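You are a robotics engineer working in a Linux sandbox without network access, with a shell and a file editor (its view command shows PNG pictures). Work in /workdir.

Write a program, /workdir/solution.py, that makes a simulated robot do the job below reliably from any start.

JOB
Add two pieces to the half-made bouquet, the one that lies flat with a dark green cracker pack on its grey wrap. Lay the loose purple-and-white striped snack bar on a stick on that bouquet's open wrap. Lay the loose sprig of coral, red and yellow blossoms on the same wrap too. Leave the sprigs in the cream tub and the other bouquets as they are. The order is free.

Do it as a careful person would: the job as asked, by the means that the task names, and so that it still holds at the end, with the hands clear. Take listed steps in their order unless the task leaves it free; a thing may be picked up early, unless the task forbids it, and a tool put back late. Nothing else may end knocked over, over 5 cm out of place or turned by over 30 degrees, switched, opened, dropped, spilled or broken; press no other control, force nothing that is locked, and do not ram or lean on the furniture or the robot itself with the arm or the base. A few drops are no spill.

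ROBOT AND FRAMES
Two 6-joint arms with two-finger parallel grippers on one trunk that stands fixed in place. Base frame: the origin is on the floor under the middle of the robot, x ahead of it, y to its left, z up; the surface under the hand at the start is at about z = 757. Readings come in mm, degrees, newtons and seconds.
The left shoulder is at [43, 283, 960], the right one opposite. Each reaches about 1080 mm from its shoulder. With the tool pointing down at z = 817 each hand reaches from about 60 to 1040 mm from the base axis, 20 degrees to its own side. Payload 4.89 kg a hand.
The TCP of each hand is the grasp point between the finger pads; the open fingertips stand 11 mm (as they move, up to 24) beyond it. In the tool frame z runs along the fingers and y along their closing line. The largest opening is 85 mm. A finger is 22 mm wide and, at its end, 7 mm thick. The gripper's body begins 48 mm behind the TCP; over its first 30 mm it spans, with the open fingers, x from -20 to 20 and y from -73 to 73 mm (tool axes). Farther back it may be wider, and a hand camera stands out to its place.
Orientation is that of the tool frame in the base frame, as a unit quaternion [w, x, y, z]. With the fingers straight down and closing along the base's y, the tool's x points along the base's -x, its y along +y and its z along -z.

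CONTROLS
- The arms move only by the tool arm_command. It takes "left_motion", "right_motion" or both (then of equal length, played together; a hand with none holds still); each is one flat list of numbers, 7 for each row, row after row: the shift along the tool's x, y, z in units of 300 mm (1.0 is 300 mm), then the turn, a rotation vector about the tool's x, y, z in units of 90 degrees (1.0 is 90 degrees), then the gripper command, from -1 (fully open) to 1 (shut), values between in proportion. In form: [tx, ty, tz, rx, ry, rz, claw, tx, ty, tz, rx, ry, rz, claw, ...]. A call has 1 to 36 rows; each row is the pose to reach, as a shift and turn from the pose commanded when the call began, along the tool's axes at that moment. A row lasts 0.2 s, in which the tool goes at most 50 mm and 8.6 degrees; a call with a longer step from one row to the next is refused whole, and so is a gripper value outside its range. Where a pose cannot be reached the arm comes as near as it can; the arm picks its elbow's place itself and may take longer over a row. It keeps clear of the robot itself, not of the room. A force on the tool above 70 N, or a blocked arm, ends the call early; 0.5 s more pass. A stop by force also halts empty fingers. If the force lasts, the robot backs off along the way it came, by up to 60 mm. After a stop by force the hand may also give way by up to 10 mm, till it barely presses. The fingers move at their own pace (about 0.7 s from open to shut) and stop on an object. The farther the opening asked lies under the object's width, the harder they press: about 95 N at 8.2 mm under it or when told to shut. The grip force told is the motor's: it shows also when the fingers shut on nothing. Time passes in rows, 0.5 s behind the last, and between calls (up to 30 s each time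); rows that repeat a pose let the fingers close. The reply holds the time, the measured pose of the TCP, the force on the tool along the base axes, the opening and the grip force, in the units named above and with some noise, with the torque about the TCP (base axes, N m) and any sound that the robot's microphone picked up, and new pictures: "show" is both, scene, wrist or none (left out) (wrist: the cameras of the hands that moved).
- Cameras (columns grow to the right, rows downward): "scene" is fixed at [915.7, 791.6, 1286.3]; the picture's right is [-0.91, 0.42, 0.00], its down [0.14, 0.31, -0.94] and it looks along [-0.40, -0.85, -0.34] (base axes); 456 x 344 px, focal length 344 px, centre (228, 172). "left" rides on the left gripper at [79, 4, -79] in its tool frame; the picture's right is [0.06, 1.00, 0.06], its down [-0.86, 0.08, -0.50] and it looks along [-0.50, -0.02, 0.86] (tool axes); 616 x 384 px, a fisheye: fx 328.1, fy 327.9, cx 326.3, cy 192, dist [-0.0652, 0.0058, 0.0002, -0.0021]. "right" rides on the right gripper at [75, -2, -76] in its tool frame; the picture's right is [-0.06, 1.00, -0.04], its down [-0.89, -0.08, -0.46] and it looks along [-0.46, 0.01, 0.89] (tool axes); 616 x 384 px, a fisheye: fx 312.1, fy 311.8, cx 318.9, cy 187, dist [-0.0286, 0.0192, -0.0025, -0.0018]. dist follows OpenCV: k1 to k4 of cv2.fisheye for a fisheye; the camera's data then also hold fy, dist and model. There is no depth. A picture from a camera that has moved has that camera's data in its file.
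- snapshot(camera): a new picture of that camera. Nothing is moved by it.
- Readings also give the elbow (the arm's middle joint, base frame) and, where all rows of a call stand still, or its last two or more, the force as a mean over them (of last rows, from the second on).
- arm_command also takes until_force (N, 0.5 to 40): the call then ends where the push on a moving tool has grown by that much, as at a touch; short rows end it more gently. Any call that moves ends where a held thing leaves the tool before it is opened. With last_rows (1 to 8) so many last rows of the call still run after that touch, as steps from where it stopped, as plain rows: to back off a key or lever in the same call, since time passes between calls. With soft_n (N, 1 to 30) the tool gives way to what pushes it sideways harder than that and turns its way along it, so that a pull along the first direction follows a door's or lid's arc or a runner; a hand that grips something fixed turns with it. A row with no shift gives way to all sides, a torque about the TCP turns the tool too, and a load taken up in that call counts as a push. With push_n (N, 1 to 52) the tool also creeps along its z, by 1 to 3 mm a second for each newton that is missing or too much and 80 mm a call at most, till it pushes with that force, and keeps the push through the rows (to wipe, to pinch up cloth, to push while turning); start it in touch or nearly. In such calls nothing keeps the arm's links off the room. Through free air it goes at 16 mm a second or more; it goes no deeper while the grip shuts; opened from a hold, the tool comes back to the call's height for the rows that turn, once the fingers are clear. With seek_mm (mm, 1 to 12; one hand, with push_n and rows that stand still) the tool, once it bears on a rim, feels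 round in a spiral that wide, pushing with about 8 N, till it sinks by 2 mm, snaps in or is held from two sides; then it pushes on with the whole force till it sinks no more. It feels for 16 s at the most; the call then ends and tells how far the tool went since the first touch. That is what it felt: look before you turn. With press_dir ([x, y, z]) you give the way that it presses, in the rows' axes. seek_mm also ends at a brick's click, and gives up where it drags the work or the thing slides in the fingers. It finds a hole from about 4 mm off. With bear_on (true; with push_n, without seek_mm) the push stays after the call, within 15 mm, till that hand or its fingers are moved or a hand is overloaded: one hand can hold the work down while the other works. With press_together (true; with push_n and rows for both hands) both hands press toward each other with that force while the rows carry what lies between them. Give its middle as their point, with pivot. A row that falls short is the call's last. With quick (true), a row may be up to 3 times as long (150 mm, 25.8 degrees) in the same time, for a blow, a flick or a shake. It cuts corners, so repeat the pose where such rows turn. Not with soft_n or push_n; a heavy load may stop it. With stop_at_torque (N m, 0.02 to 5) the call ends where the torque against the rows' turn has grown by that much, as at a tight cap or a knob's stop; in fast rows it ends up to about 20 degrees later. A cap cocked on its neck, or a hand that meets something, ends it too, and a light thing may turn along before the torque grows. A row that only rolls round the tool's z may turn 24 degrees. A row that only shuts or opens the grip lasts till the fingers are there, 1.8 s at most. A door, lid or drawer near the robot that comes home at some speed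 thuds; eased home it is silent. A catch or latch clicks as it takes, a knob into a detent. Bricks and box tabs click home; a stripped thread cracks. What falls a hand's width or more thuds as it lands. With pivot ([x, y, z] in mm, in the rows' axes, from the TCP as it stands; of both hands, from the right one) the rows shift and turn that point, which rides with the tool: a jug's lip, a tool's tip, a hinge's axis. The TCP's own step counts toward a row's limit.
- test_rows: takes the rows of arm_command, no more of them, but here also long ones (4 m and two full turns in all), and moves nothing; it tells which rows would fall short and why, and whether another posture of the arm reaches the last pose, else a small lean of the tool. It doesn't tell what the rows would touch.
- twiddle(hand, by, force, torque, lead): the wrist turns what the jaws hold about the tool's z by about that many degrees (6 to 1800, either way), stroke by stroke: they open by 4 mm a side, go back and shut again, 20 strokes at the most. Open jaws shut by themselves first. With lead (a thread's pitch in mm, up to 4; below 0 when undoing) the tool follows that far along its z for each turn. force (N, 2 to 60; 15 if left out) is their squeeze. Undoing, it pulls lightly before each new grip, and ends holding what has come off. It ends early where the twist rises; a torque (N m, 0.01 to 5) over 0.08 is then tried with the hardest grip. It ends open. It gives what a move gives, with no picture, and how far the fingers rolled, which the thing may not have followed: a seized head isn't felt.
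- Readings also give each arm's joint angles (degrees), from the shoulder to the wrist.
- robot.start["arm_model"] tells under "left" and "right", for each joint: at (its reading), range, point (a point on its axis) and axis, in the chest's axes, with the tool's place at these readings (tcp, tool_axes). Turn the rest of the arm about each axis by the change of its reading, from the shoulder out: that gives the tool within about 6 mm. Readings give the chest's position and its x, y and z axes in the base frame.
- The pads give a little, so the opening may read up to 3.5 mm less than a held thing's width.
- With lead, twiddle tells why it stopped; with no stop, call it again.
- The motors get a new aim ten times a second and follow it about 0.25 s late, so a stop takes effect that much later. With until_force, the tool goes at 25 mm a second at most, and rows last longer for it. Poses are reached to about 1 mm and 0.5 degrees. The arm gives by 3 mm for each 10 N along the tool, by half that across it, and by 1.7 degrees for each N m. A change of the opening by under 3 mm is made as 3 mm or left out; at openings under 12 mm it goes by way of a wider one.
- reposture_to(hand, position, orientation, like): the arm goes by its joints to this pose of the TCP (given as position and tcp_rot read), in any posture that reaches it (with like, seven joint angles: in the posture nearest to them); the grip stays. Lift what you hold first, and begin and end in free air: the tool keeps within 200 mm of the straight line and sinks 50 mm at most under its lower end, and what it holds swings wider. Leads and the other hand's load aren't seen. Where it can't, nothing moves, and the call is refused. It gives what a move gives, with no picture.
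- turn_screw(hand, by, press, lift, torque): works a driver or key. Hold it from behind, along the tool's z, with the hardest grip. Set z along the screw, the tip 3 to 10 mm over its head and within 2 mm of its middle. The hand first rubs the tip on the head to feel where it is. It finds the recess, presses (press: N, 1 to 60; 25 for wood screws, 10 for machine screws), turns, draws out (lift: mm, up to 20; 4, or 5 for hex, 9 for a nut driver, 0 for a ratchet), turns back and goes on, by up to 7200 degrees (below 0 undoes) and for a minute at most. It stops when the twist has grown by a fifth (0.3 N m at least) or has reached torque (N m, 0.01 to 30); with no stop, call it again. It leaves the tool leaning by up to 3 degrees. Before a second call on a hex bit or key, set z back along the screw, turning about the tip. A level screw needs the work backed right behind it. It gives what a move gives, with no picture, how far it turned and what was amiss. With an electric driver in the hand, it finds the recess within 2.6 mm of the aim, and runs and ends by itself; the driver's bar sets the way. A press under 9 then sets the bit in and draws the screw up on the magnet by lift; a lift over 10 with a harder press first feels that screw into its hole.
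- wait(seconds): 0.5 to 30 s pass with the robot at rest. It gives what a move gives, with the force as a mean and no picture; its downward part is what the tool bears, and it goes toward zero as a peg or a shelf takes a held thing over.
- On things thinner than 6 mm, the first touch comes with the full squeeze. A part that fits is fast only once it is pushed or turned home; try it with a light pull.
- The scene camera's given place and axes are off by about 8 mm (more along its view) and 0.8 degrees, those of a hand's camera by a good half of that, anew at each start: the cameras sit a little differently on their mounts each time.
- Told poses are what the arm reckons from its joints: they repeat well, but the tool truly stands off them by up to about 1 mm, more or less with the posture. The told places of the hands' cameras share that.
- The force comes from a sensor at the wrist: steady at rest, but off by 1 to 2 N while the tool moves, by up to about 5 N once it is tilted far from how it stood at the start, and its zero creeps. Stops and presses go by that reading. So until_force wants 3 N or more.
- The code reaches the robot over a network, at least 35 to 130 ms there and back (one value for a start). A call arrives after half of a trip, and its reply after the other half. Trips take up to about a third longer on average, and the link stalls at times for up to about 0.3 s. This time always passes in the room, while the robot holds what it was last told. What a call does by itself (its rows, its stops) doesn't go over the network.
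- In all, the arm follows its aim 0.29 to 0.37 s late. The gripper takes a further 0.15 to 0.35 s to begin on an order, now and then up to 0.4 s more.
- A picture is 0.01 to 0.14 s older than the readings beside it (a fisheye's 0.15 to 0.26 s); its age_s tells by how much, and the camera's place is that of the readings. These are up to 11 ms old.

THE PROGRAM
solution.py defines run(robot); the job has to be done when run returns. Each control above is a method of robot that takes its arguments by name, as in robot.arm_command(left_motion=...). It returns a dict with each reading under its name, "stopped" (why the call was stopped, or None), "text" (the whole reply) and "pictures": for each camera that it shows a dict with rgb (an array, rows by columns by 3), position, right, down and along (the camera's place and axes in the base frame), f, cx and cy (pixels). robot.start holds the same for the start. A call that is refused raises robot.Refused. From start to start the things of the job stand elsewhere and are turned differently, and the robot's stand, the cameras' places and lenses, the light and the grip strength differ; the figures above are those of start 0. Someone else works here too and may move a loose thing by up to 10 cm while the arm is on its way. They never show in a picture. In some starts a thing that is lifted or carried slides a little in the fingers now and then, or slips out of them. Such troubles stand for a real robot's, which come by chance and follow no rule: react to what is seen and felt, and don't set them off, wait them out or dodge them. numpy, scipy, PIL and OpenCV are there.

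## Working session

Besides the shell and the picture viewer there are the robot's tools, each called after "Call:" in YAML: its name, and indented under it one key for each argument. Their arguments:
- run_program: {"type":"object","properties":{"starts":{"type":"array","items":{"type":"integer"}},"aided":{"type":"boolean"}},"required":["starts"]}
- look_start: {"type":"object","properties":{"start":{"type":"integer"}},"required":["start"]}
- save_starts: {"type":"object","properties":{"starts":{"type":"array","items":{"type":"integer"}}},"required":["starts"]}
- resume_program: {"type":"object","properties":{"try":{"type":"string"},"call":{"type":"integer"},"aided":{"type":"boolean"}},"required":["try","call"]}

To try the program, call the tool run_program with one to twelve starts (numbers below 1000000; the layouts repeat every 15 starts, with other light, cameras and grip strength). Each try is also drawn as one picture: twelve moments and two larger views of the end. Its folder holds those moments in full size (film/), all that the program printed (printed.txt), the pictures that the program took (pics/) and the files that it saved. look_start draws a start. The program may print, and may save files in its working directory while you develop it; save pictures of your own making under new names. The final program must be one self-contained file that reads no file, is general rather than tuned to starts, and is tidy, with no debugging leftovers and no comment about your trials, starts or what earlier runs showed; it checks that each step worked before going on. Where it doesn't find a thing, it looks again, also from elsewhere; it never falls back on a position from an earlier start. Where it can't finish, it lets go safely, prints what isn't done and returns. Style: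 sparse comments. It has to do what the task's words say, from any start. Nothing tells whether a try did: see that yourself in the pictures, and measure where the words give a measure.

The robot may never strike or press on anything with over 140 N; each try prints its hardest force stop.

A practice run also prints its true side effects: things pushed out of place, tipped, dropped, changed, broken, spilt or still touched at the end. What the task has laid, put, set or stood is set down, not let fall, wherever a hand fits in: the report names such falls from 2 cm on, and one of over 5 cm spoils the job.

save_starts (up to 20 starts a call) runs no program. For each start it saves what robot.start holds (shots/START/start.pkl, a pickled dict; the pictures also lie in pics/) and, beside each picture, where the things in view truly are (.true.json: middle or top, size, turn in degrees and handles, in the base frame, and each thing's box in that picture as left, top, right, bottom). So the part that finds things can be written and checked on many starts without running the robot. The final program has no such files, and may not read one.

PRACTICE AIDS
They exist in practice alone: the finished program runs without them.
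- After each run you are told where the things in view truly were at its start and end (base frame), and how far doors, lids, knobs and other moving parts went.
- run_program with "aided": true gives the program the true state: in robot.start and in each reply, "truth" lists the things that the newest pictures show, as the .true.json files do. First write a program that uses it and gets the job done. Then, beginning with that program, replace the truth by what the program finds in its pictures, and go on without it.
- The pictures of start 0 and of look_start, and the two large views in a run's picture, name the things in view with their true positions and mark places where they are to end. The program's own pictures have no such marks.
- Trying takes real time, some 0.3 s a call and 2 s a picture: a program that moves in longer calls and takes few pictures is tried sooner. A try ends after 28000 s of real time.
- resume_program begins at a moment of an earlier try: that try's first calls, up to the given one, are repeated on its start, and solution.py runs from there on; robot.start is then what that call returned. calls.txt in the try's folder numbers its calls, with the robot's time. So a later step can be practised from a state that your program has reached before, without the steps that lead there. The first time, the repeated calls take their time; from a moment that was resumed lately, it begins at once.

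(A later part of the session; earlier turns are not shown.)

```bash
cd /workdir && wc -l src/*.py dev/*.py && cat src/a_head.py src/b_eye.py
```

```text
    68 src/a_head.py
   101 src/b_eye.py
   202 src/c_find.py
   192 src/d_arm.py
   417 src/e_job.py
    74 dev/aid1.py
    44 dev/base0.py
    42 dev/cam.py
    26 dev/data.py
    25 dev/ex1.py
    41 dev/ex10.py
    63 dev/ex11.py
    42 dev/ex12.py
    23 dev/ex13.py
    29 dev/ex2.py
    31 dev/ex3.py
    37 dev/ex4.py
    41 dev/ex5.py
    36 dev/ex6.py
    32 dev/ex7.py
    46 dev/ex8.py
    43 dev/ex9.py
    21 dev/exhead.py
    21 dev/exhead2.py
    40 dev/hook.py
    34 dev/kin.py
    12 dev/mos.py
    19 dev/replay.py
     9 dev/sub.py
    14 dev/t1.py
    17 dev/t10.py
    12 dev/t11.py
    24 dev/t12.py
    27 dev/t13.py
    32 dev/t14.py
     7 dev/t2.py
    41 dev/t3.py
    17 dev/t4.py
    20 dev/t5.py
    26 dev/t6.py
     6 dev/t7.py
    17 dev/t8.py
    28 dev/t9.py
    13 dev/x1.py
  2112 total
"""Lay the loose snack bar and the loose blossom sprig on the half-made bouquet.

Lengths are in mm and angles in degrees, in the base frame unless noted.
"""
from collections import namedtuple
from itertools import chain, combinations, product, takewhile

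import cv2
import numpy as np
from scipy.ndimage import maximum_filter1d
from scipy.optimize import least_squares, minimize
from scipy.signal import fftconvolve
from scipy.spatial import ConvexHull
from scipy.spatial.transform import Rotation

# x, y: the grip point; z: the lowest corner of the shut fingers.
# The fingers lean towards the heading, with the camera on their upper side.
Pose = namedtuple("Pose", "x y z heading lean")


class GiveUp(Exception):
    pass


class Seen(namedtuple("Seen", "xy angle scale score pattern")):
    """Where a thing lies; `outer` and `inner` lead out of and into its own frame."""

    def outer(self, points):
        return self.xy + self.scale * np.asarray(points) @ frame(self.angle)

    def inner(self, points):
        return (np.asarray(points) - self.xy) @ frame(self.angle).T / self.scale


def unit(angle):
    return np.array([np.cos(np.radians(angle)), np.sin(np.radians(angle))])


def frame(angle):
    """Rows are the forward and the leftward axis of a level frame."""
    return np.array([unit(angle), unit(angle + 90)])


def bearing(vector):
    return float(np.degrees(np.arctan2(vector[1], vector[0])))


def signed(angle, period=360):
    return (angle + period / 2) % period - period / 2


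def box(back, front, right, left):
    return [(back, right), (front, right), (front, left), (back, left)]


def depth_in(outline, points):
    """How far the points lie inside the outline's convex hull, negative outside."""
    edges = ConvexHull(outline).equations
    return -(np.asarray(points) @ edges[:, :2].T + edges[:, 2]).max(-1)


def grid(centre, z, radius, cell):
    """Points of a level square; columns run along x and rows along y."""
    steps = cell * np.arange(-(radius // cell), radius // cell + 1)
    x, y = np.meshgrid(centre[0] + steps, centre[1] + steps)
    return np.dstack([x, y, np.full(x.shape, z)])


# ---------------------------------------------------------------- camera

TABLE_RANGE = (600.0, 860.0)
SOFTNESS = 2.2


def tones(rgb):
    """Log brightness, red over green and green over blue."""
    red, green, blue = np.moveaxis(np.log(np.float32(rgb) + 12), -1, 0)
    return np.stack([(red + green + blue) / 3, red - green, green - blue], -1)


class View:
    """A hand camera's picture. `mount` is the camera's shift and turn off its told place."""

    def __init__(self, picture, position, axes, gap, mount, table_z):
        self.picture, self.axes, self.mount = picture, axes, mount
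        blur = SOFTNESS * picture["f"] / (self.origin[2] - table_z)
        self.tones = cv2.GaussianBlur(tones(picture["rgb"]), (0, 0), blur)
        self.clear = np.ones(self.tones.shape[:2], np.uint8)
        for side in (-1, 1):
            finger = product((-13, 13), (gap / 2 - 3, gap / 2 + 12), (-25, 25 - tip_rise(gap, 0)))
            links = product((-20, 20), (gap / 2 - 12, gap / 2 + 36), (-45, -24))
            for corners in (finger, links):
                self.hide(position + np.array(list(corners)) * (1, side, 1) @ axes.T)

    def hide(self, corners):
        outline = cv2.convexHull(np.int32(self.project(corners)))
        cv2.fillConvexPoly(self.clear, outline, 0)

    @property
    def origin(self):
        return self.picture["position"] + self.axes @ self.mount[:3]

    def project(self, points):
        lens = self.picture
        told = np.array([lens["right"], lens["down"], lens["along"]]).T
        turn = Rotation.from_rotvec(self.mount[3:], degrees=True).as_matrix()
        local = (points - self.origin) @ (self.axes @ turn @ self.axes.T @ told)
        aside = np.hypot(local[..., 0], local[..., 1]) + 1e-9
        angle = np.minimum(np.arctan2(aside, local[..., 2]), 1.4)
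        bent = angle * np.polyval([*lens["dist"][::-1], 1], angle ** 2)
        flat = local[..., :2] * (bent / aside)[..., None]
        return np.float32(flat * (lens["f"], lens["fy"]) + (lens["cx"], lens["cy"]))

    def sample(self, points):
        """The tones at a 2D array of points, and which of the points are in sight."""
        pixels = self.project(points)
        return (cv2.remap(self.tones, pixels, None, cv2.INTER_LINEAR,
                          borderMode=cv2.BORDER_REPLICATE),
                cv2.remap(self.clear, pixels, None, cv2.INTER_NEAREST) > 0)

    def features(self):
        """Rays, in tool axes, to striking spots of the picture, and their descriptors."""
        points = grid(self.origin, self.origin[2] - 300, 440, 1)
        grey = cv2.cvtColor(self.picture["rgb"], cv2.COLOR_RGB2GRAY)
        grey = cv2.normalize(cv2.GaussianBlur(grey, (0, 0), 0.8), None, 0, 255, cv2.NORM_MINMAX)
        grey = cv2.remap(grey, self.project(points), None, cv2.INTER_LINEAR)
        mask = cv2.erode(np.uint8(self.sample(points)[1]), np.ones((13, 13), np.uint8))
        spots, looks = cv2.SIFT_create(contrastThreshold=0.02).detectAndCompute(grey, mask)
        rays = np.array([points[0, 0] + (*spot.pt, 0) - self.origin for spot in spots])
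        return rays / np.linalg.norm(rays, axis=1, keepdims=True) @ self.axes, looks


def calibrate(views):
    """The camera's mount error and the table's height, from spots that several views share."""
    pairs = []
    for one, other in combinations([(view, *view.features()) for view in views], 2):
        (view_a, rays_a, looks_a), (view_b, rays_b, looks_b) = one, other
        for best, second in cv2.BFMatcher().knnMatch(looks_a, looks_b, k=2):
            if best.distance < 0.7 * second.distance:
                pairs.append(((rays_a[best.queryIdx], rays_b[best.trainIdx]),
                              (view_a.axes, view_b.axes), (view_a.origin, view_b.origin)))
    if len(pairs) < 30:
        raise GiveUp("the pictures show too little of the table")
    rays, axes, origins = map(np.array, zip(*pairs))

    def meet(mount):
        turn = Rotation.from_rotvec(mount[3:], degrees=True).as_matrix()
        ray_a, ray_b = np.einsum("nkij,nkj->kni", axes, rays @ turn.T)
        from_a, from_b = np.swapaxes(origins + axes @ mount[:3], 0, 1)
        across = np.cross(ray_a, ray_b)
        across /= np.linalg.norm(across, axis=1, keepdims=True)
        far_a, far_b, miss = np.linalg.solve(np.stack([ray_a, -ray_b, across], -1),
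                                             (from_b - from_a)[..., None])[..., 0].T
        return from_a[:, 2] + far_a * ray_a[:, 2], 600 * miss / np.hypot(far_a, far_b)

    def misfit(mount):
        return np.concatenate([meet(mount)[1], mount[:3] / 5, mount[3:] / 0.5])

    mount = np.zeros(6)
    for slack in (6, 1):
        mount = least_squares(misfit, mount, loss="cauchy", f_scale=slack).x
    heights, misses = meet(mount)
    heights = heights[(abs(misses) < 2) & (heights > TABLE_RANGE[0]) & (heights < TABLE_RANGE[1])]
    if len(heights) < 10:
        raise GiveUp("the table's height was not found")
    level = abs(heights[:, None] - heights) < 3
    return mount, float(np.median(heights[level[level.sum(1).argmax()]]))
```

```bash
cd /workdir && cat src/c_find.py src/d_arm.py
```

```text
# --------------------------------------------------------- finding things

WOOD, MAT, WRAP, BLUSH = (92, 82, 76), (112, 96, 114), (172, 156, 150), (220, 197, 184)
PAPER, PURPLE = (203, 212, 203), (150, 118, 142)
CORAL, RED, YELLOW, LEAF = (215, 115, 95), (200, 48, 45), (200, 170, 50), (92, 130, 50)
FAINT_STICK = 0.1
GROUND_RANGE = (-0.8, -0.3, -0.2), (0.25, 0.05, 0.05)

# z: the height of the top; tone: how the camera sees its wood; scale: the size of things.
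Table = namedtuple("Table", "z tone scale")


class Pattern:
    """A thing's look from above, painted from patches of (outline, height, colour).

    A patch of WOOD stands for any dark ground.
    """

    def __init__(self, patches, cell=4, brightness=1.0, in_sight=0.55):
        self.cell, self.in_sight = cell, in_sight
        self.weights = np.float32([brightness, 1.3, 1.0])
        self.radius = int(max(np.hypot(*np.transpose(patch[0])).max() for patch in patches)) + 1
        canvas = np.zeros((2 * self.radius + 1, 2 * self.radius + 1, 6), np.float32)
        for outline, height, rgb in patches:
            mask = np.zeros(canvas.shape[:2], np.uint8)
            cv2.fillPoly(mask, [np.int32(np.round(outline)) + self.radius], 1)
            canvas[mask > 0] = (*(tones(rgb) - tones(WOOD)), rgb == WOOD, height, 1)
        rows, columns = np.multiply(np.nonzero(canvas[::cell // 2, ::cell // 2, 5]), cell // 2)
        soft = cv2.GaussianBlur(canvas, (0, 0), SOFTNESS)[rows, columns]
        soft /= soft[:, 5:]
        self.points = np.column_stack([columns, rows]) - self.radius
        self.tones, self.heights = self.weights * soft[:, :3], soft[:, 4]
        self.leeway = [soft[:, 3:4] * self.weights * limit for limit in GROUND_RANGE]

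    @staticmethod
    def likeness(painted, mean, square, cross):
        """1 for a perfect match, from the moments of the tones that were seen."""
        offset = ((mean - painted.mean(0)) ** 2).sum(-1)
        return (2 * cross - 0.3 * offset) / (square - (mean ** 2).sum(-1) + painted.var(0).sum())

    def score(self, view, table, seen):
        points = np.column_stack([seen.outer(self.points), table.z + table.scale * self.heights])
        found, clear = view.sample(points[None])
        if clear.mean() < self.in_sight:
            return -1.0
        found = self.weights * (found - table.tone)
        found -= np.clip(found - self.tones, *self.leeway)
        found, painted = found[clear], self.tones[clear[0]]
        cross = (found * (painted - painted.mean(0))).sum(1).mean()
        likeness = self.likeness(painted, found.mean(0), (found ** 2).sum(1).mean(), cross)
        return likeness - 0.2 * (1 - clear.mean()) - 2 * np.log(seen.scale / table.scale) ** 2

    def guesses(self, view, table, centre, radius, allowed):
        reach = int(self.radius * table.scale / self.cell) + 1
        points = grid(centre, table.z + self.heights.mean(), radius + reach * self.cell, self.cell)
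        found, clear = view.sample(points)
        found = self.weights * (found - table.tone) * clear[..., None]
        layers = np.dstack([found, (found ** 2).sum(-1), found])
        paint = np.column_stack([np.ones((len(self.tones), 4)), self.tones - self.tones.mean(0)])
        angles, scores = np.arange(0, 360, 12), []
        for angle in angles:
            cells = np.int32(np.round(reach - self.points @ frame(angle) * table.scale / self.cell))
            kernel = np.zeros((2 * reach + 1, 2 * reach + 1, 7), np.float32)
            np.add.at(kernel, (cells[:, 1], cells[:, 0]), paint / len(paint))
            sums = fftconvolve(layers, kernel, "same", axes=(0, 1))
            scores.append(self.likeness(self.tones, sums[..., :3], sums[..., 3],
                                        sums[..., 4:].sum(-1)))
        places = points[..., :2]
        wanted = (np.linalg.norm(places - centre, axis=-1) <= radius) & allowed(places)
        best = np.where(wanted, np.max(scores, 0), -1)
        for _ in range(3):
            row, column = np.unravel_index(best.argmax(), best.shape)
            if best[row, column] < 0.2:
                return
            angle = angles[np.argmax([score[row, column] for score in scores])]
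            yield Seen(places[row, column], angle, table.scale, 0, self)
            best[np.linalg.norm(places - places[row, column], axis=-1) < 25] = -1

    def refine(self, view, table, guess):
        def moved(change):
            return guess._replace(xy=guess.xy + change[:2], angle=guess.angle + change[2],
                                  scale=guess.scale * np.exp(change[3] / 100))

        simplex = np.vstack([np.zeros(4), 4 * np.eye(4)])
        fit = minimize(lambda change: -self.score(view, table, moved(change)), simplex[0],
                       method="Nelder-Mead",
                       options={"initial_simplex": simplex, "xatol": 0.3, "fatol": 0.002})
        return moved(fit.x)._replace(score=-fit.fun)

    def match(self, view, table, centre, radius, allowed=lambda places: True):
        return [self.refine(view, table, guess)
                for guess in self.guesses(view, table, centre, radius, allowed)]


def best_of(fits, least):
    return max((fit for fit in fits if fit.score >= least), key=lambda fit: fit.score, default=None)


def disc(x, y, radius):
    return [(x, y) + radius * unit(angle) for angle in range(0, 360, 30)]


def sprig_side(side):
    spots = [(5, 0, 56, WOOD), (6, -15, 11, LEAF), (-14, -25, 8, LEAF), (-30, -19, 7, LEAF),
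             (31, 0, 19, CORAL), (47, -4, 7, YELLOW), (24, 25, 9, YELLOW), (0, 23, 8, YELLOW),
             (-27, 22, 9, RED), (13, 17, 8, RED), (-5, 8, 7, RED)]
    return Pattern([(disc(x, side * y, radius), 17, rgb) for x, y, radius, rgb in spots],
                   brightness=0.0)


BAR_OUTLINE, BAR_SEAM = box(-53, 53, -19, 19), (-44, 0)
BAR_FRONT = Pattern([(box(-62, 62, -28, 28), 9, WOOD), (BAR_OUTLINE, 9, PAPER),
                     (box(-15, 15, -18, 18), 12, PURPLE)], brightness=0.4)
BAR_BACK = Pattern([(box(-68, 68, -34, 34), 8, WOOD), (BAR_OUTLINE, 8, (238, 232, 224))])
SPRIG_SIDES = [sprig_side(1), sprig_side(-1)]

WRAP_OUTLINE = [(-107, 68), (25, 78), (48, 99), (147, 90), (80, -17), (65, -106), (-22, -104),
                (-105, -28)]
HANDLE_OUTLINE = [(-135, -80), (-75, -20), (-42, -60), (-101, -118)]
# The upright bouquets beside it, in the same frame.
NEIGHBOUR_OUTLINES = [[(68, -105), (105, -35), (200, 50), (400, 50), (400, -200), (110, -200)],
                      [(-55, -250), (-30, -170), (400, -150), (400, -600), (-55, -600)]]
BOUQUET = Pattern([
    ([(-122, 10), (-122, 82), (20, 90), (20, 10)], 4, MAT),
    (WRAP_OUTLINE, 5, WRAP),
    ([(-60, -58), (-30, -54), (80, -17), (65, -106), (-22, -104)], 11, BLUSH),
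    (HANDLE_OUTLINE, 30, BLUSH),
    ([(-100, -47), (-91, -43), (-58, -80), (-66, -88), (-88, -80)], 35, (135, 60, 135)),
    ([(-40, 42), (67, 54), (74, -17), (-36, -27)], 11, (60, 85, 58)),
    ([(-30, 38), (4, 41), (8, -16), (-26, -20)], 14, (220, 208, 188)),
    ([(13, 30), (35, 33), (36, 44), (54, 45), (59, -10), (40, -13), (38, -6), (16, -5)], 14,
     (195, 175, 125)),
], cell=6, in_sight=0.3)

CASE_OUTLINE, TUB_OUTLINE = box(-82, 82, -51, 51), box(-124, 124, -92, 92)
CASE = Pattern([(box(-92, 92, -61, 61), 67, WOOD), (CASE_OUTLINE, 67, (232, 226, 215)),
                (box(-71, 71, -40, 41), 67, (136, 122, 114)),
                (box(-47, 49, -9, 23), 72, (235, 120, 70)),
                (box(-38, 40, -9, 13), 67, (136, 122, 114))], cell=6)
TUB = Pattern([(box(-145, 145, -112, 80), 94, MAT), (TUB_OUTLINE, 94, (232, 225, 180)),
               (box(-116, 116, -84, 84), 94, (180, 170, 115)),
               (disc(0, -20, 58), 45, (95, 135, 52))], cell=8, in_sight=0.75)


def stick_contrast(view, table, bar):
    """How clearly a pale stick leaves the bar's rear end."""
    along, aside = np.meshgrid(np.arange(-140, -62, 2), np.arange(-16, 17))
    points = np.dstack([bar.outer(np.dstack([along, aside])), np.full(along.shape, table.z + 4)])
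    found, clear = view.sample(points)
    pale = cv2.blur(found[..., 0] + found[..., 2], (5, 1))[:, clear[8:-8].all(0)]
    if pale.shape[1] < 8:
        return FAINT_STICK
    return np.median((pale[6:-6] - np.maximum(pale[:-12], pale[12:])).max(0))


class Piece:
    """`height` and `width` are as it lies and as it is held; it is let go at `release_height`."""

    def __init__(self):
        self.seen, self.laid, self.failed_grasps = None, False, []


class Bar(Piece):
    """Its frame lies in the middle of the packet and points away from the stick."""
    name = "snack bar"
    outline = [*product((54, 0, -54), (20, -20)), *product(range(-164, -54, 27), (0,))]
    core = [(0, 0), (-54, 0)]
    height, width, grip_at, open_gap, release_height = 22, 39.5, 0, 60, 20

    @staticmethod
    def fits(view, table, *region):
        for pattern, handicap in ((BAR_FRONT, 0.0), (BAR_BACK, 0.25)):
            for fit in pattern.match(view, table, *region):
                ways = [fit, fit._replace(angle=fit.angle + 180)]
                sticks = [stick_contrast(view, table, way) for way in ways]
                bonus = min(max(sticks) - FAINT_STICK, 0.2)
                yield ways[np.argmax(sticks)]._replace(score=fit.score + bonus - handicap - 0.1)

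    @staticmethod
    def spots(head_first):
        """Where the grip point may come to lie in the bouquet's frame, best first."""
        if head_first:
            return [(ahead, 17) for ahead in range(28, 3, -4)]
        return [(ahead, 8) for ahead in range(-8, -41, -4)]


class Sprig(Piece):
    """Its frame points from the stem to the coral blossom."""
    name = "blossom sprig"
    outline = [(54, 0), (30, 33), (-15, 38), (-60, 20), (-60, -20), (-15, -38), (30, -33)]
    core = [(0, 0), (20, 0)]
    height, width, grip_at, open_gap, release_height = 34, 24, 8, 85, 16

    @staticmethod
    def fits(view, table, *region):
        return [fit for side in SPRIG_SIDES for fit in side.match(view, table, *region)]

    @staticmethod
    def spots(head_first):
        return [((6 if head_first else 0) - short, -40) for short in range(0, 61, 4)]


# ------------------------------------------------------------------ arms

FULL_GAP = 85.0
TOUCH_FORCE = 4.0
ROW_STEP, ROW_TURN = 45.0, 8.0
HAND_LENGTH, WRIST_LINK, WRIST_OFFSET = 242.0, 100.0, 134.0
MIN_STRETCH, MAX_STRETCH, SHOULDER_ROOM = 215.0, 811.0, 275.0
ROLL_MARGIN = 10.0
TURNING_SPOT = (450.0, 20.0)


def tool_axes(pose):
    turn = Rotation.from_euler("ZYX", [pose.heading, -pose.lean, 180], degrees=True)
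    return turn.as_matrix()


def tcp_offset(heading, lean):
    cos, sin = unit(lean)
    return np.append(-12 * sin * unit(heading), 24 * cos + 11 * sin)


def tcp(pose):
    return np.array(pose[:3]) + tcp_offset(pose.heading, pose.lean)


def wrist_at(pose):
    return tcp(pose) - HAND_LENGTH * tool_axes(pose)[:, 2]


def apart(one, other):
    """The shift and the turn between two poses."""
    return (np.linalg.norm(tcp(one) - tcp(other)),
            np.hypot(signed(one.heading - other.heading), one.lean - other.lean))


def tip_rise(gap, lean):
    """How much higher the fingertips stand at this opening than when shut."""
    return (57 - np.sqrt(57 ** 2 - (gap / 2 - 5.5) ** 2)) * unit(lean)[0]


def hand_points(pose, gap):
    """Outer corners of the fingers, the gripper's body and the camera."""
    half = np.array([(-11, gap / 2 + 8, 24), (11, gap / 2 + 8, 20), (-20, gap / 2 + 26, -25),
                     (20, gap / 2 + 26, -25), (-20, gap / 4 + 52, -50), (-42, 42, -85),
                     (-45, 42, -140), (-45, 42, -200), (105, 30, -75)])
    return tcp(pose) + np.vstack([half, half * (1, -1, 1)]) @ tool_axes(pose).T


class Arm:
    def __init__(self, robot, side):
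        self.robot, self.side = robot, side
        self.state = robot.start
        self.asked_gap = FULL_GAP
        self.mount, self.table = np.zeros(6), None
        self.shoulder = np.add(robot.start["chest position"],
                               robot.start["arm_model"][side]["point"][0])

    def mirrored(self, pose):
        """This arm's counterpart of a pose of the right arm."""
        return pose if self.side == "right" else pose._replace(y=-pose.y, heading=-pose.heading)

    @property
    def gap(self):
        return self.state[self.side + "_finger_gap"]

    def measured(self):
        axes = Rotation.from_quat(np.roll(self.state[self.side + "_tcp_rot"], -1)).as_matrix()
        return np.array(self.state[self.side + "_position"], float), axes

    @property
    def pose(self):
        position, axes = self.measured()
        heading = bearing(axes[:, 1]) + 90
        lean = bearing([-axes[2, 2], axes[:2, 2] @ unit(heading)])
        return Pose(*(position - tcp_offset(heading, lean)), heading, lean)

    def posture(self, pose):
        """The bearing of the arm's plane and the distance from shoulder to wrist."""
        wrist = wrist_at(pose) - self.shoulder
        skew = np.degrees(np.arcsin(min(1.0, WRIST_OFFSET / np.hypot(*wrist[:2]))))
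        plane = bearing(wrist) + (skew if self.side == "left" else -skew)
        normal = np.append(unit(plane + 90), 0)
        link = np.cross(tool_axes(pose)[:, 2], normal)
        joint = wrist - (wrist @ normal) * normal - WRIST_LINK * link / np.linalg.norm(link)
        return plane, np.linalg.norm(joint)

    def slack(self, *poses):
        """How far the poses lie within reach and clear of the other arm; negative if not."""
        stretches = [self.posture(pose)[1] for pose in poses]
        other = self.shoulder[:2] * (1, -1)
        room = min(np.linalg.norm(wrist_at(pose)[:2] - other) for pose in poses)
        return min(min(stretches) - MIN_STRETCH, MAX_STRETCH - max(stretches), room - SHOULDER_ROOM)

    def roll(self, pose):
        return (pose.heading - self.posture(pose)[0]) % 360

    def unwound(self, pose):
        """The same pose, its heading counted on from the end of the wrist's roll."""
        return pose._replace(heading=self.posture(pose)[0] + self.roll(pose))

    def within_roll(self, pose):
        plane = self.posture(pose)[0]
        roll = np.clip(pose.heading - plane, ROLL_MARGIN, 360 - ROLL_MARGIN)
        return pose._replace(heading=plane + roll)

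    def line(self, waypoints, step, turn):
        """Evenly spaced poses on straight lines from the hand through the waypoints."""
        corners = np.array([self.unwound(pose) for pose in (self.pose, *waypoints)])
        for last, goal in zip(corners, corners[1:]):
            change = goal - last
            size = max(np.linalg.norm(change[:3]) / step, np.linalg.norm(change[3:]) / turn)
            yield from map(Pose._make, np.linspace(last, goal, int(size) + 2)[1:])

    def path(self, waypoints, step):
        """One pose for each row of a command."""
        poses = [self.pose]
        latest = poses[0]
        for pose in map(self.within_roll, self.line(waypoints, step / 8, 1)):
            if np.any(np.greater(apart(pose, poses[-1]), (step, ROW_TURN))):
                poses.append(latest)
            latest = pose
        return poses[1:] + [latest]

    def rows(self, poses):
        position, axes = self.measured()
        rows, last = [], np.zeros(3)
        for pose in poses:
            turn = Rotation.from_matrix(axes.T @ tool_axes(pose)).as_rotvec(degrees=True)
            if np.linalg.norm(last) > 90 and turn @ last < 0:  # past half a turn
                turn *= 1 - 360 / np.linalg.norm(turn)
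            rows += [*(axes.T @ (tcp(pose) - position) / 300), *(turn / 90), self.claw()]
            last = turn
        return {self.side + "_motion": [float(value) for value in rows]}

    def claw(self):
        return float(1 - 2 * self.asked_gap / FULL_GAP)

    def can_follow(self, waypoints):
        """Asks the robot about the way, as far as less than a full turn leads."""
        heading = self.unwound(self.pose).heading
        poses = takewhile(lambda pose: abs(pose.heading - heading) < 335,
                          map(self.within_roll, self.line(waypoints, 120, 25)))
        try:
            reply = self.robot.test_rows(**self.rows(poses))
        except self.robot.Refused:
            return False
        return "every row is in reach" in reply["text"]

    def route(self, *waypoints):
        """The waypoints, if need be after a turn where the arm has room; None if out of reach."""
        spot = waypoints[0]._replace(x=TURNING_SPOT[0], y=TURNING_SPOT[1])
        plane = self.posture(spot._replace(lean=0))[0]
        detour = [spot._replace(heading=plane + np.clip(self.roll(pose), 30, 330))
                  for pose in (self.pose, waypoints[0])]
        return next(filter(self.can_follow, ([*waypoints], [*detour, *waypoints])), None)

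    def go(self, *waypoints, step=ROW_STEP, **options):
        """True if the hand came to the last waypoint without a stop."""
        poses = self.path(waypoints, step)
        for first in range(0, max(len(poses) - 1, 1), 35):
            part = poses[first:first + 36]
            self.state = self.robot.arm_command(**self.rows(part), **options)
            if self.state["stopped"] or np.any(np.greater(apart(self.pose, part[-1]), (10, 4))):
                return False
        return True

    def go_to_height(self, z, **options):
        return self.go(self.pose._replace(z=z), **options)

    def rise_to(self, z, **options):
        return self.pose.z > z - 3 or self.go_to_height(z, **options)

    def feel_down(self, z, step=2.5):
        """True if the hand touched something on its way down to z."""
        self.go_to_height(z, step=step, until_force=TOUCH_FORCE)
        return bool(self.state["stopped"])

    def jaws(self, gap):
        self.asked_gap = float(np.clip(gap, 0, FULL_GAP))
        row = [0.0] * 6 + [self.claw()]
        self.state = self.robot.arm_command(**{self.side + "_motion": row * 2})

    def holds(self):
        return self.gap > self.asked_gap + 1 and self.state[self.side + "_finger_force"] > 8

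    def look(self):
        table_z = self.table.z if self.table else np.mean(TABLE_RANGE)
        self.state = self.robot.wait(seconds=0.5)
        picture = self.robot.snapshot(camera=self.side)["pictures"][self.side]
        return View(picture, *self.measured(), self.gap, self.mount, table_z)
```

```bash
cd /workdir && cat src/e_job.py
```

```text
# --------------------------------------------------------------- the job

PARK = Pose(400, -620, 1280, 180, 0)
SURVEY = [Pose(450, -200, 1075, 180, 25), Pose(450, 220, 1075, 160, 25),
          Pose(600, 0, 1050, 100, 0), Pose(560, -100, 1000, 60, 45), Pose(800, -60, 1020, 40, 30)]

# Heights of the fingertips above the table.
CARRY_HEIGHT, HOVER_HEIGHT, LOOK_HEIGHT = 40, 115, 160
SAG = 16  # room under a held piece, which may slide in the fingers

# The lane that leads past the tub to the wrap, in the bouquet's frame.
LANE_END = (-80, -5)
LANE_ENTRIES = [LANE_END, (-220, -10), (-340, -20), (-340, 10), (-440, -15), (-450, 20),
                (-300, 30), (-380, 50)]

BARE_MIDDLE = box(200, 640, -220, 340)
MIDDLE_SPOTS = list(product((310, 380, 450, 520), (-110, -40, 30, 100)))

SURE, PLAUSIBLE = 0.64, 0.42
EASY_SLACK = 35

# press: where the fingertips first set the piece level, if it needs that.
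Grasp = namedtuple("Grasp", "pose press head_first")


class Job:
    def __init__(self, robot):
        self.arm, self.idle_arm = Arm(robot, "right"), Arm(robot, "left")
        self.bar, self.sprig = self.pieces = Bar(), Sprig()
        self.bouquet = self.taken_from = None
        self.tall_things, self.neighbours, self.carry_height = [], [], CARRY_HEIGHT

    @property
    def table(self):
        return self.arm.table

    def look_from(self, pose):
        route = self.arm.route(pose)
        if route:
            self.arm.go(*route)
        return self.arm.look()

    def look_round(self, scale):
        """Pictures of the whole table, by which the working hand's camera is calibrated."""
        views = [self.look_from(self.arm.mirrored(pose)) for pose in SURVEY]
        self.arm.mount[:], z = calibrate(views)
        wood, clear = views[0].sample(grid((400, 0), z, 130, 4))
        self.arm.table = Table(z, np.median(wood[clear], 0), scale)
        return views

    @staticmethod
    def park(arm):
        route = arm.route(arm.mirrored(PARK))
        if not (route and arm.go(*route)):
            raise GiveUp(f"the {arm.side} arm could not be moved out of the way")

    def change_hands(self):
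        self.arm.rise_to(self.table.z + LOOK_HEIGHT)
        self.park(self.arm)
        self.arm, self.idle_arm = self.idle_arm, self.arm
        if not self.table:
            self.look_round(self.bouquet.scale)

    def survey(self):
        self.park(self.idle_arm)
        views = self.look_round(0.95)
        self.find_bouquet(views[-1])
        self.arm.table = self.table._replace(scale=self.bouquet.scale)
        self.neighbours = [(self.bouquet.outer(outline), 400) for outline in NEIGHBOUR_OUTLINES]
        for pattern, outline, height in ((CASE, CASE_OUTLINE, 80), (TUB, TUB_OUTLINE, 96)):
            seen = best_of([fit for view in views
                            for fit in pattern.match(view, self.table, view.origin[:2], 380)], 0.45)
            if seen:
                self.tall_things.append((seen.outer(outline), height * self.table.scale))
            else:
                self.carry_height = HOVER_HEIGHT
        for piece in self.pieces:
            self.find(piece, views, 380, SURE)

    def find_bouquet(self, view):
        elsewhere = (self.look_from(SURVEY[-1]._replace(x=820, y=y, heading=50))
                     for y in (-200, 40))
        for view in chain([view], elsewhere):
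            self.bouquet = best_of(BOUQUET.match(view, self.table, view.origin[:2], 380), 0.52)
            if self.bouquet:
                return
        raise GiveUp("the half-made bouquet was not found")

    def follow_bouquet(self, view):
        """True if the bouquet is seen about where it was; the pieces on it are left out."""
        for piece in self.pieces:
            if piece.seen:
                view.hide(np.insert(piece.seen.outer(piece.outline), 2, self.table.z + 22, axis=1))
        fits = [BOUQUET.refine(view, self.table, self.bouquet),
                *BOUQUET.match(view, self.table, self.bouquet.xy, 120)]
        fits = [fit for fit in fits if abs(signed(fit.angle - self.bouquet.angle)) < 50
                and (fit.score > 0.52 or np.linalg.norm(fit.xy - self.bouquet.xy) < 20)]
        seen = best_of(fits, 0.3)
        if seen:
            self.bouquet = seen._replace(scale=self.table.scale)
        return bool(seen)

    def may_be_loose(self, places):
        """Places in the tub, on the case and among the other bouquets are ruled out."""
        local = self.bouquet.inner(places)
        free = (local[..., 0] < -80) | (depth_in(WRAP_OUTLINE, local) > -40)
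        for outline, _ in self.tall_things:
            free &= depth_in(outline, places) < -5
        return free & (depth_in(HANDLE_OUTLINE, local) < 0)

    def find(self, piece, views, radius, least, centre=None):
        ground = self.table
        if centre is not None and depth_in(WRAP_OUTLINE, self.bouquet.inner(centre)) > 0:
            ground = ground._replace(z=ground.z + 14)
        fits = [fit for view in views for fit in piece.fits(
            view, ground, view.origin[:2] if centre is None else centre, radius, self.may_be_loose)]
        seen = best_of(fits, least)
        piece.seen = seen and seen._replace(scale=self.table.scale)
        return piece.seen

    def search(self, piece):
        self.arm.asked_gap = FULL_GAP
        self.arm.rise_to(self.table.z + LOOK_HEIGHT)
        if self.find(piece, [self.arm.look()], 220, SURE):
            return True
        views = (self.look_from(self.arm.mirrored(pose)) for pose in SURVEY[::-1])
        return any(self.find(piece, [view], 380, SURE) for view in views)

    def on_wrap(self, piece):
        if not piece.seen:
            return False
        return depth_in(WRAP_OUTLINE, self.bouquet.inner(piece.seen.outer(piece.core))).min() > 20

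    def done(self, piece):
        return piece.laid and self.on_wrap(piece)

    def lies_left(self, piece):
        return piece.seen and piece.seen.xy[1] > 120 and self.bouquet.inner(piece.seen.xy)[1] > 150

    def over_bouquet(self, local, height, lean):
        pose = Pose(*self.bouquet.outer(local), self.table.z + height, self.bouquet.angle, lean)
        heading = max(signed(pose.heading) + 12, self.arm.posture(pose)[0] + 13)
        return pose._replace(heading=heading)

    def laying_pose(self, piece, head_first, lean):
        """The rank and the pose of the best spot that is in reach."""
        for rank, spot in enumerate(piece.spots(head_first)):
            pose = self.over_bouquet(spot, 10, lean)
            if self.arm.slack(pose, pose._replace(z=pose.z + 60)) > 0:
                return rank, pose
        return None, None

    def lift_needed(self, points, things, margin):
        """How far each set of points has to rise to clear the things by the margin."""
        lifts = [(self.table.z + height + margin - points[..., 2])
                 * (depth_in(outline, points[..., :2]) > -margin) for outline, height in things]
        return np.max(lifts, (0, -1), initial=0)

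    def grasps(self, piece):
        """The ways to take the piece and lay it, each with a cost for being less than ideal."""
        seen, lays = piece.seen, self.arm.side == "right"
        for head_first, lean in product((True, False), (30, 36, 42, 48)):
            rank = self.laying_pose(piece, head_first, lean)[0] if lays else 0
            if rank is None:
                continue
            for skew, shift in product((0, -12, 12), (0, 14, -14)):
                heading = seen.angle + skew + (0 if head_first else 180)
                pose, press = (Pose(*seen.outer(local), self.table.z, heading, lean)
                               for local in ((piece.grip_at + shift, 0), BAR_SEAM))
                failures = sum(max(apart(pose, failed._replace(lean=lean))) < 8
                               for failed in piece.failed_grasps)
                yield (Grasp(pose, press if seen.pattern is BAR_FRONT else None, head_first),
                       220 * (lays and not head_first) + 20 * abs(skew) + 5 * abs(shift)
                       + 5 * lean + 12 * rank + 50 * failures)

    def choose_grasp(self, piece):
        """The best grasp that is in reach and has room, and the route to hover over it."""
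        arm, options = self.arm, []
        least_slack = EASY_SLACK if arm.side == "right" and self.lies_left(piece) else 0
        for grasp, cost in self.grasps(piece):
            poses = [pose for pose in (grasp.pose, grasp.press) if pose]
            stops = [pose._replace(z=pose.z + up) for up in (HOVER_HEIGHT, -14) for pose in poses]
            roll, slack = arm.roll(grasp.pose), arm.slack(*stops)
            hand = np.vstack([hand_points(pose, piece.open_gap) for pose in poses])
            blocked = self.lift_needed(hand, self.tall_things + self.neighbours, 4)
            if (slack >= least_slack and blocked < 100
                    and all(abs(signed(arm.roll(pose))) > ROLL_MARGIN for pose in poses)):
                cost += ((roll / 20) ** 2 + 0.3 * abs(roll - arm.roll(arm.pose))
                         + 4 * max(EASY_SLACK - slack, 0) + 30 * blocked)
                options.append((cost, grasp, stops))
        for _, grasp, stops in sorted(options):
            route = arm.route(*stops)
            if route:
                return grasp, route[:1 - len(stops)]
        return None, None

    def aim(self, piece):
        """Hovers over the piece until a close look agrees with the grasp."""
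        self.arm.asked_gap = FULL_GAP
        self.arm.rise_to(self.table.z + HOVER_HEIGHT)
        for looks in range(5):
            grasp, route = self.choose_grasp(piece)
            if not grasp:
                return None
            shift, turn = apart(self.arm.pose, route[-1])
            if looks and shift < 15 and turn < 14:
                return grasp
            if not self.arm.go(*route):
                return None
            view = [self.arm.look()]
            if not (self.find(piece, view, 150, SURE, grasp.pose[:2])
                    or self.find(piece, view, 30, PLAUSIBLE, grasp.pose[:2])):
                return None
        return None

    def touch_down(self, pose):
        """Lowers the hand on the spot until it touches; returns the height of what it met."""
        arm = self.arm
        if not arm.go(pose._replace(z=arm.pose.z)):
            return None
        near = self.table.z + 30
        if (arm.pose.z > near + 10 and arm.feel_down(near, 5)) or arm.feel_down(self.table.z - 22):
            return arm.pose.z + tip_rise(arm.gap, pose.lean)
        return None

    def level_bar(self, press):
        """The bar rocks on its stick; two fingertips on its rear seam set it level."""
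        self.arm.jaws(19 * self.table.scale)
        self.touch_down(press)
        self.arm.go_to_height(self.arm.pose.z + 22, step=5)

    def grip(self, piece, grasp):
        """Feels for the ground, checks that the piece is between the jaws, and lifts it."""
        arm, pose, aimed = self.arm, grasp.pose, piece.seen
        if grasp.press:
            self.level_bar(grasp.press)
        arm.jaws(piece.open_gap)
        floor = self.touch_down(pose)
        if floor is None or floor > self.table.z + 30:
            piece.failed_grasps += [pose] * 2
            return False
        width = piece.width * self.table.scale
        among_clutter = np.linalg.norm(self.bouquet.inner(aimed.xy)) < 260
        arm.go_to_height(floor - tip_rise(width, pose.lean) + (3.5 if among_clutter else 1.0))

        if not self.find(piece, [arm.look()], 25, PLAUSIBLE, aimed.xy):
            return False
        ahead, left = abs(aimed.inner(piece.seen.xy))
        if ahead > 14 or left > 9:
            return False
        self.taken_from = pose._replace(z=floor)
        arm.jaws(width - 11)
        askew = piece is self.bar and abs(arm.gap - width) > 5
        if arm.holds() and not askew and arm.go_to_height(floor + 25, step=15) and arm.holds():
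            piece.seen, piece.laid = None, False
            return True
        piece.failed_grasps.append(pose)
        return False

    def obstacles(self):
        pieces = [(piece.seen.outer(piece.outline), piece.height + 16 * self.on_wrap(piece))
                  for piece in self.pieces if piece.seen]
        return [*self.tall_things, *pieces, (self.bouquet.outer(WRAP_OUTLINE), 34),
                (self.bouquet.outer(HANDLE_OUTLINE), 39)]

    def sweep(self, piece, grasp, poses):
        """The corners of the hand and of the held piece at each of the poses."""
        held = np.subtract(piece.outline, (piece.grip_at, 0)) * (1 if grasp.head_first else -1)
        shape = np.vstack([hand_points(Pose(0, 0, 0, 0, grasp.pose.lean), self.arm.gap),
                           np.insert(self.table.scale * held, 2, -SAG, axis=1)])
        poses = np.array(poses)
        turns = Rotation.from_euler("z", -poses[:, 3:4], degrees=True).as_matrix()
        return poses[:, None, :3] + shape @ turns

    def routes(self, entry, *rest):
        """Ways to the entry and on, which do their turning at different places."""
        start, entry = self.arm.unwound(self.arm.pose), self.arm.unwound(entry)
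        yield [entry, *rest]
        for x, y in [start[:2], entry[:2], *MIDDLE_SPOTS]:
            before, half, after = (self.arm.within_roll(entry._replace(x=x, y=y, heading=heading))
                                   for heading in np.linspace(start.heading, entry.heading, 3))
            yield [half, entry, *rest]
            yield [before, after, entry, *rest]

    def carry(self, piece, grasp, routes):
        """Takes the roomiest route, as low as the things on the way allow."""
        arm, things, low = self.arm, self.obstacles(), self.table.z + self.carry_height

        def level(poses):
            return [pose._replace(z=low) for pose in poses]

        def crowding(route):
            points = self.sweep(piece, grasp, level(arm.line(route, 25, 8)))
            near = [np.clip(depth_in(outline, points[..., :2]) + 55, 0, 70) / 15
                    * (points[..., 2] < self.table.z + height)
                    for outline, height in self.tall_things + self.neighbours]
            return np.sum(np.power(near, 4)) + np.sum(1 + self.lift_needed(points, things, 25) / 20)

        route = next(filter(arm.can_follow, sorted(map(level, routes), key=crowding)), None)
        if not route:
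            return False
        poses = level(arm.line(route, 15, 5))
        lifts = maximum_filter1d(self.lift_needed(self.sweep(piece, grasp, poses), things, 14), 9)
        poses = [pose._replace(z=low + lift) for pose, lift in zip(poses, lifts)]
        return arm.rise_to(poses[0].z - 20) and arm.go(*poses) and arm.holds()

    def bring(self, piece, grasp):
        """Carries the piece over its spot on the wrap."""
        arm, lean = self.arm, grasp.pose.lean
        end = self.over_bouquet(LANE_END, 0, lean)
        routes = [route for entry in LANE_ENTRIES
                  for route in self.routes(self.over_bouquet(entry, 0, lean), end)]
        if not self.carry(piece, grasp, routes):
            return False
        for height in (0, HOVER_HEIGHT):
            if not arm.rise_to(self.table.z + height):
                return False
            view = arm.look()
            held = self.sweep(piece, grasp, [arm.pose])[0, -len(piece.outline):]
            view.hide(held + (0, 0, SAG + piece.height))
            if self.follow_bouquet(view):
                break
        spot = self.laying_pose(piece, grasp.head_first, lean)[1]
        return arm.holds() and spot and self.carry(piece, grasp, [[spot]])

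    def free_spot(self, piece, grasp):
        """The pose in the table's bare middle that leaves the most room round the held piece."""
        def room(pose):
            points = self.sweep(piece, grasp, [pose])[0, -len(piece.outline):, :2]
            nearest = max(depth_in(outline, points).max() for outline, _ in self.obstacles())
            return min(-nearest, depth_in(BARE_MIDDLE, points).min(), self.arm.slack(pose))

        held = self.arm.unwound(grasp.pose)
        return max((self.arm.within_roll(held._replace(x=x, y=y)) for x, y in MIDDLE_SPOTS),
                   key=room)

    def set_down(self, gap, lowest=-8):
        """Lowers what is held to that height, or until it touches, and lets go."""
        arm = self.arm
        if arm.pose.z < self.table.z + 50 or not arm.feel_down(self.table.z + 40, 5):
            arm.feel_down(self.table.z + lowest)
        for wider in (10, 20, FULL_GAP):  # rising between, so as not to drag the wrap along
            arm.jaws(min(arm.gap + wider, gap))
            arm.go_to_height(arm.pose.z + 6, step=4)
        arm.go_to_height(arm.pose.z + 40, step=15)

    def put_back(self):
        """Frees the hand, leaving what it holds where that was taken."""
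        arm = self.arm
        if arm.holds() and apart(arm.pose, self.taken_from)[0] > 12:
            hover = self.taken_from._replace(z=self.table.z + HOVER_HEIGHT + SAG)
            if np.linalg.norm(np.subtract(arm.pose[:2], hover[:2])) > 12 and arm.rise_to(hover.z):
                arm.go(*(arm.route(hover) or [arm.pose]))
            if arm.holds():
                self.set_down(70)
        if arm.asked_gap < 60:
            arm.jaws(60)

    def inspect(self, laid, where):
        """Looks where the pieces on the bouquet have come to rest."""
        self.arm.asked_gap = FULL_GAP
        self.arm.rise_to(self.table.z + HOVER_HEIGHT)
        view = self.look_from(self.over_bouquet((-90, 0), LOOK_HEIGHT, 40))
        for piece in self.pieces:
            if piece is laid or self.on_wrap(piece):
                centre = where if piece is laid else piece.seen.xy
                if not self.find(piece, [view], 110, SURE, centre):
                    self.find(piece, [view], 45, PLAUSIBLE, centre)
        self.follow_bouquet(view)

    def pass_over(self, piece):
        """The left hand sets the piece down within easy reach of the right one."""
        self.change_hands()
        grasp = self.aim(piece)
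        if (grasp and self.grip(piece, grasp)
                and self.carry(piece, grasp, self.routes(self.free_spot(piece, grasp)))):
            self.set_down(piece.open_gap)
        else:
            self.put_back()
        self.search(piece)
        self.change_hands()

    def attempt(self, piece):
        grasp = self.aim(piece)
        if not grasp:
            if self.lies_left(piece):
                self.pass_over(piece)
        elif self.grip(piece, grasp) and self.bring(piece, grasp):
            where = self.arm.pose[:2]
            self.set_down(piece.open_gap - 8, piece.release_height * self.table.scale)
            piece.laid = True
            self.inspect(piece, where)
        else:
            self.put_back()

    def withdraw(self):
        self.put_back()
        if self.table:
            self.arm.rise_to(self.table.z + LOOK_HEIGHT)
            self.arm.go(*(self.arm.route(self.arm.mirrored(SURVEY[-1])) or [self.arm.pose]))


def run(robot):
    job = Job(robot)
    try:
        job.survey()
        for piece in job.pieces * 3:
            for _ in range(4):
                if job.done(piece) or not (piece.seen or job.search(piece)) or job.done(piece):
                    break
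                job.attempt(piece)
    except (GiveUp, robot.Refused) as reason:
        print("Stopped:", reason)
    job.withdraw()
    for piece in job.pieces:
        if not job.on_wrap(piece):
            print(f"Not done: the {piece.name} was not seen on the bouquet's wrap.")
```

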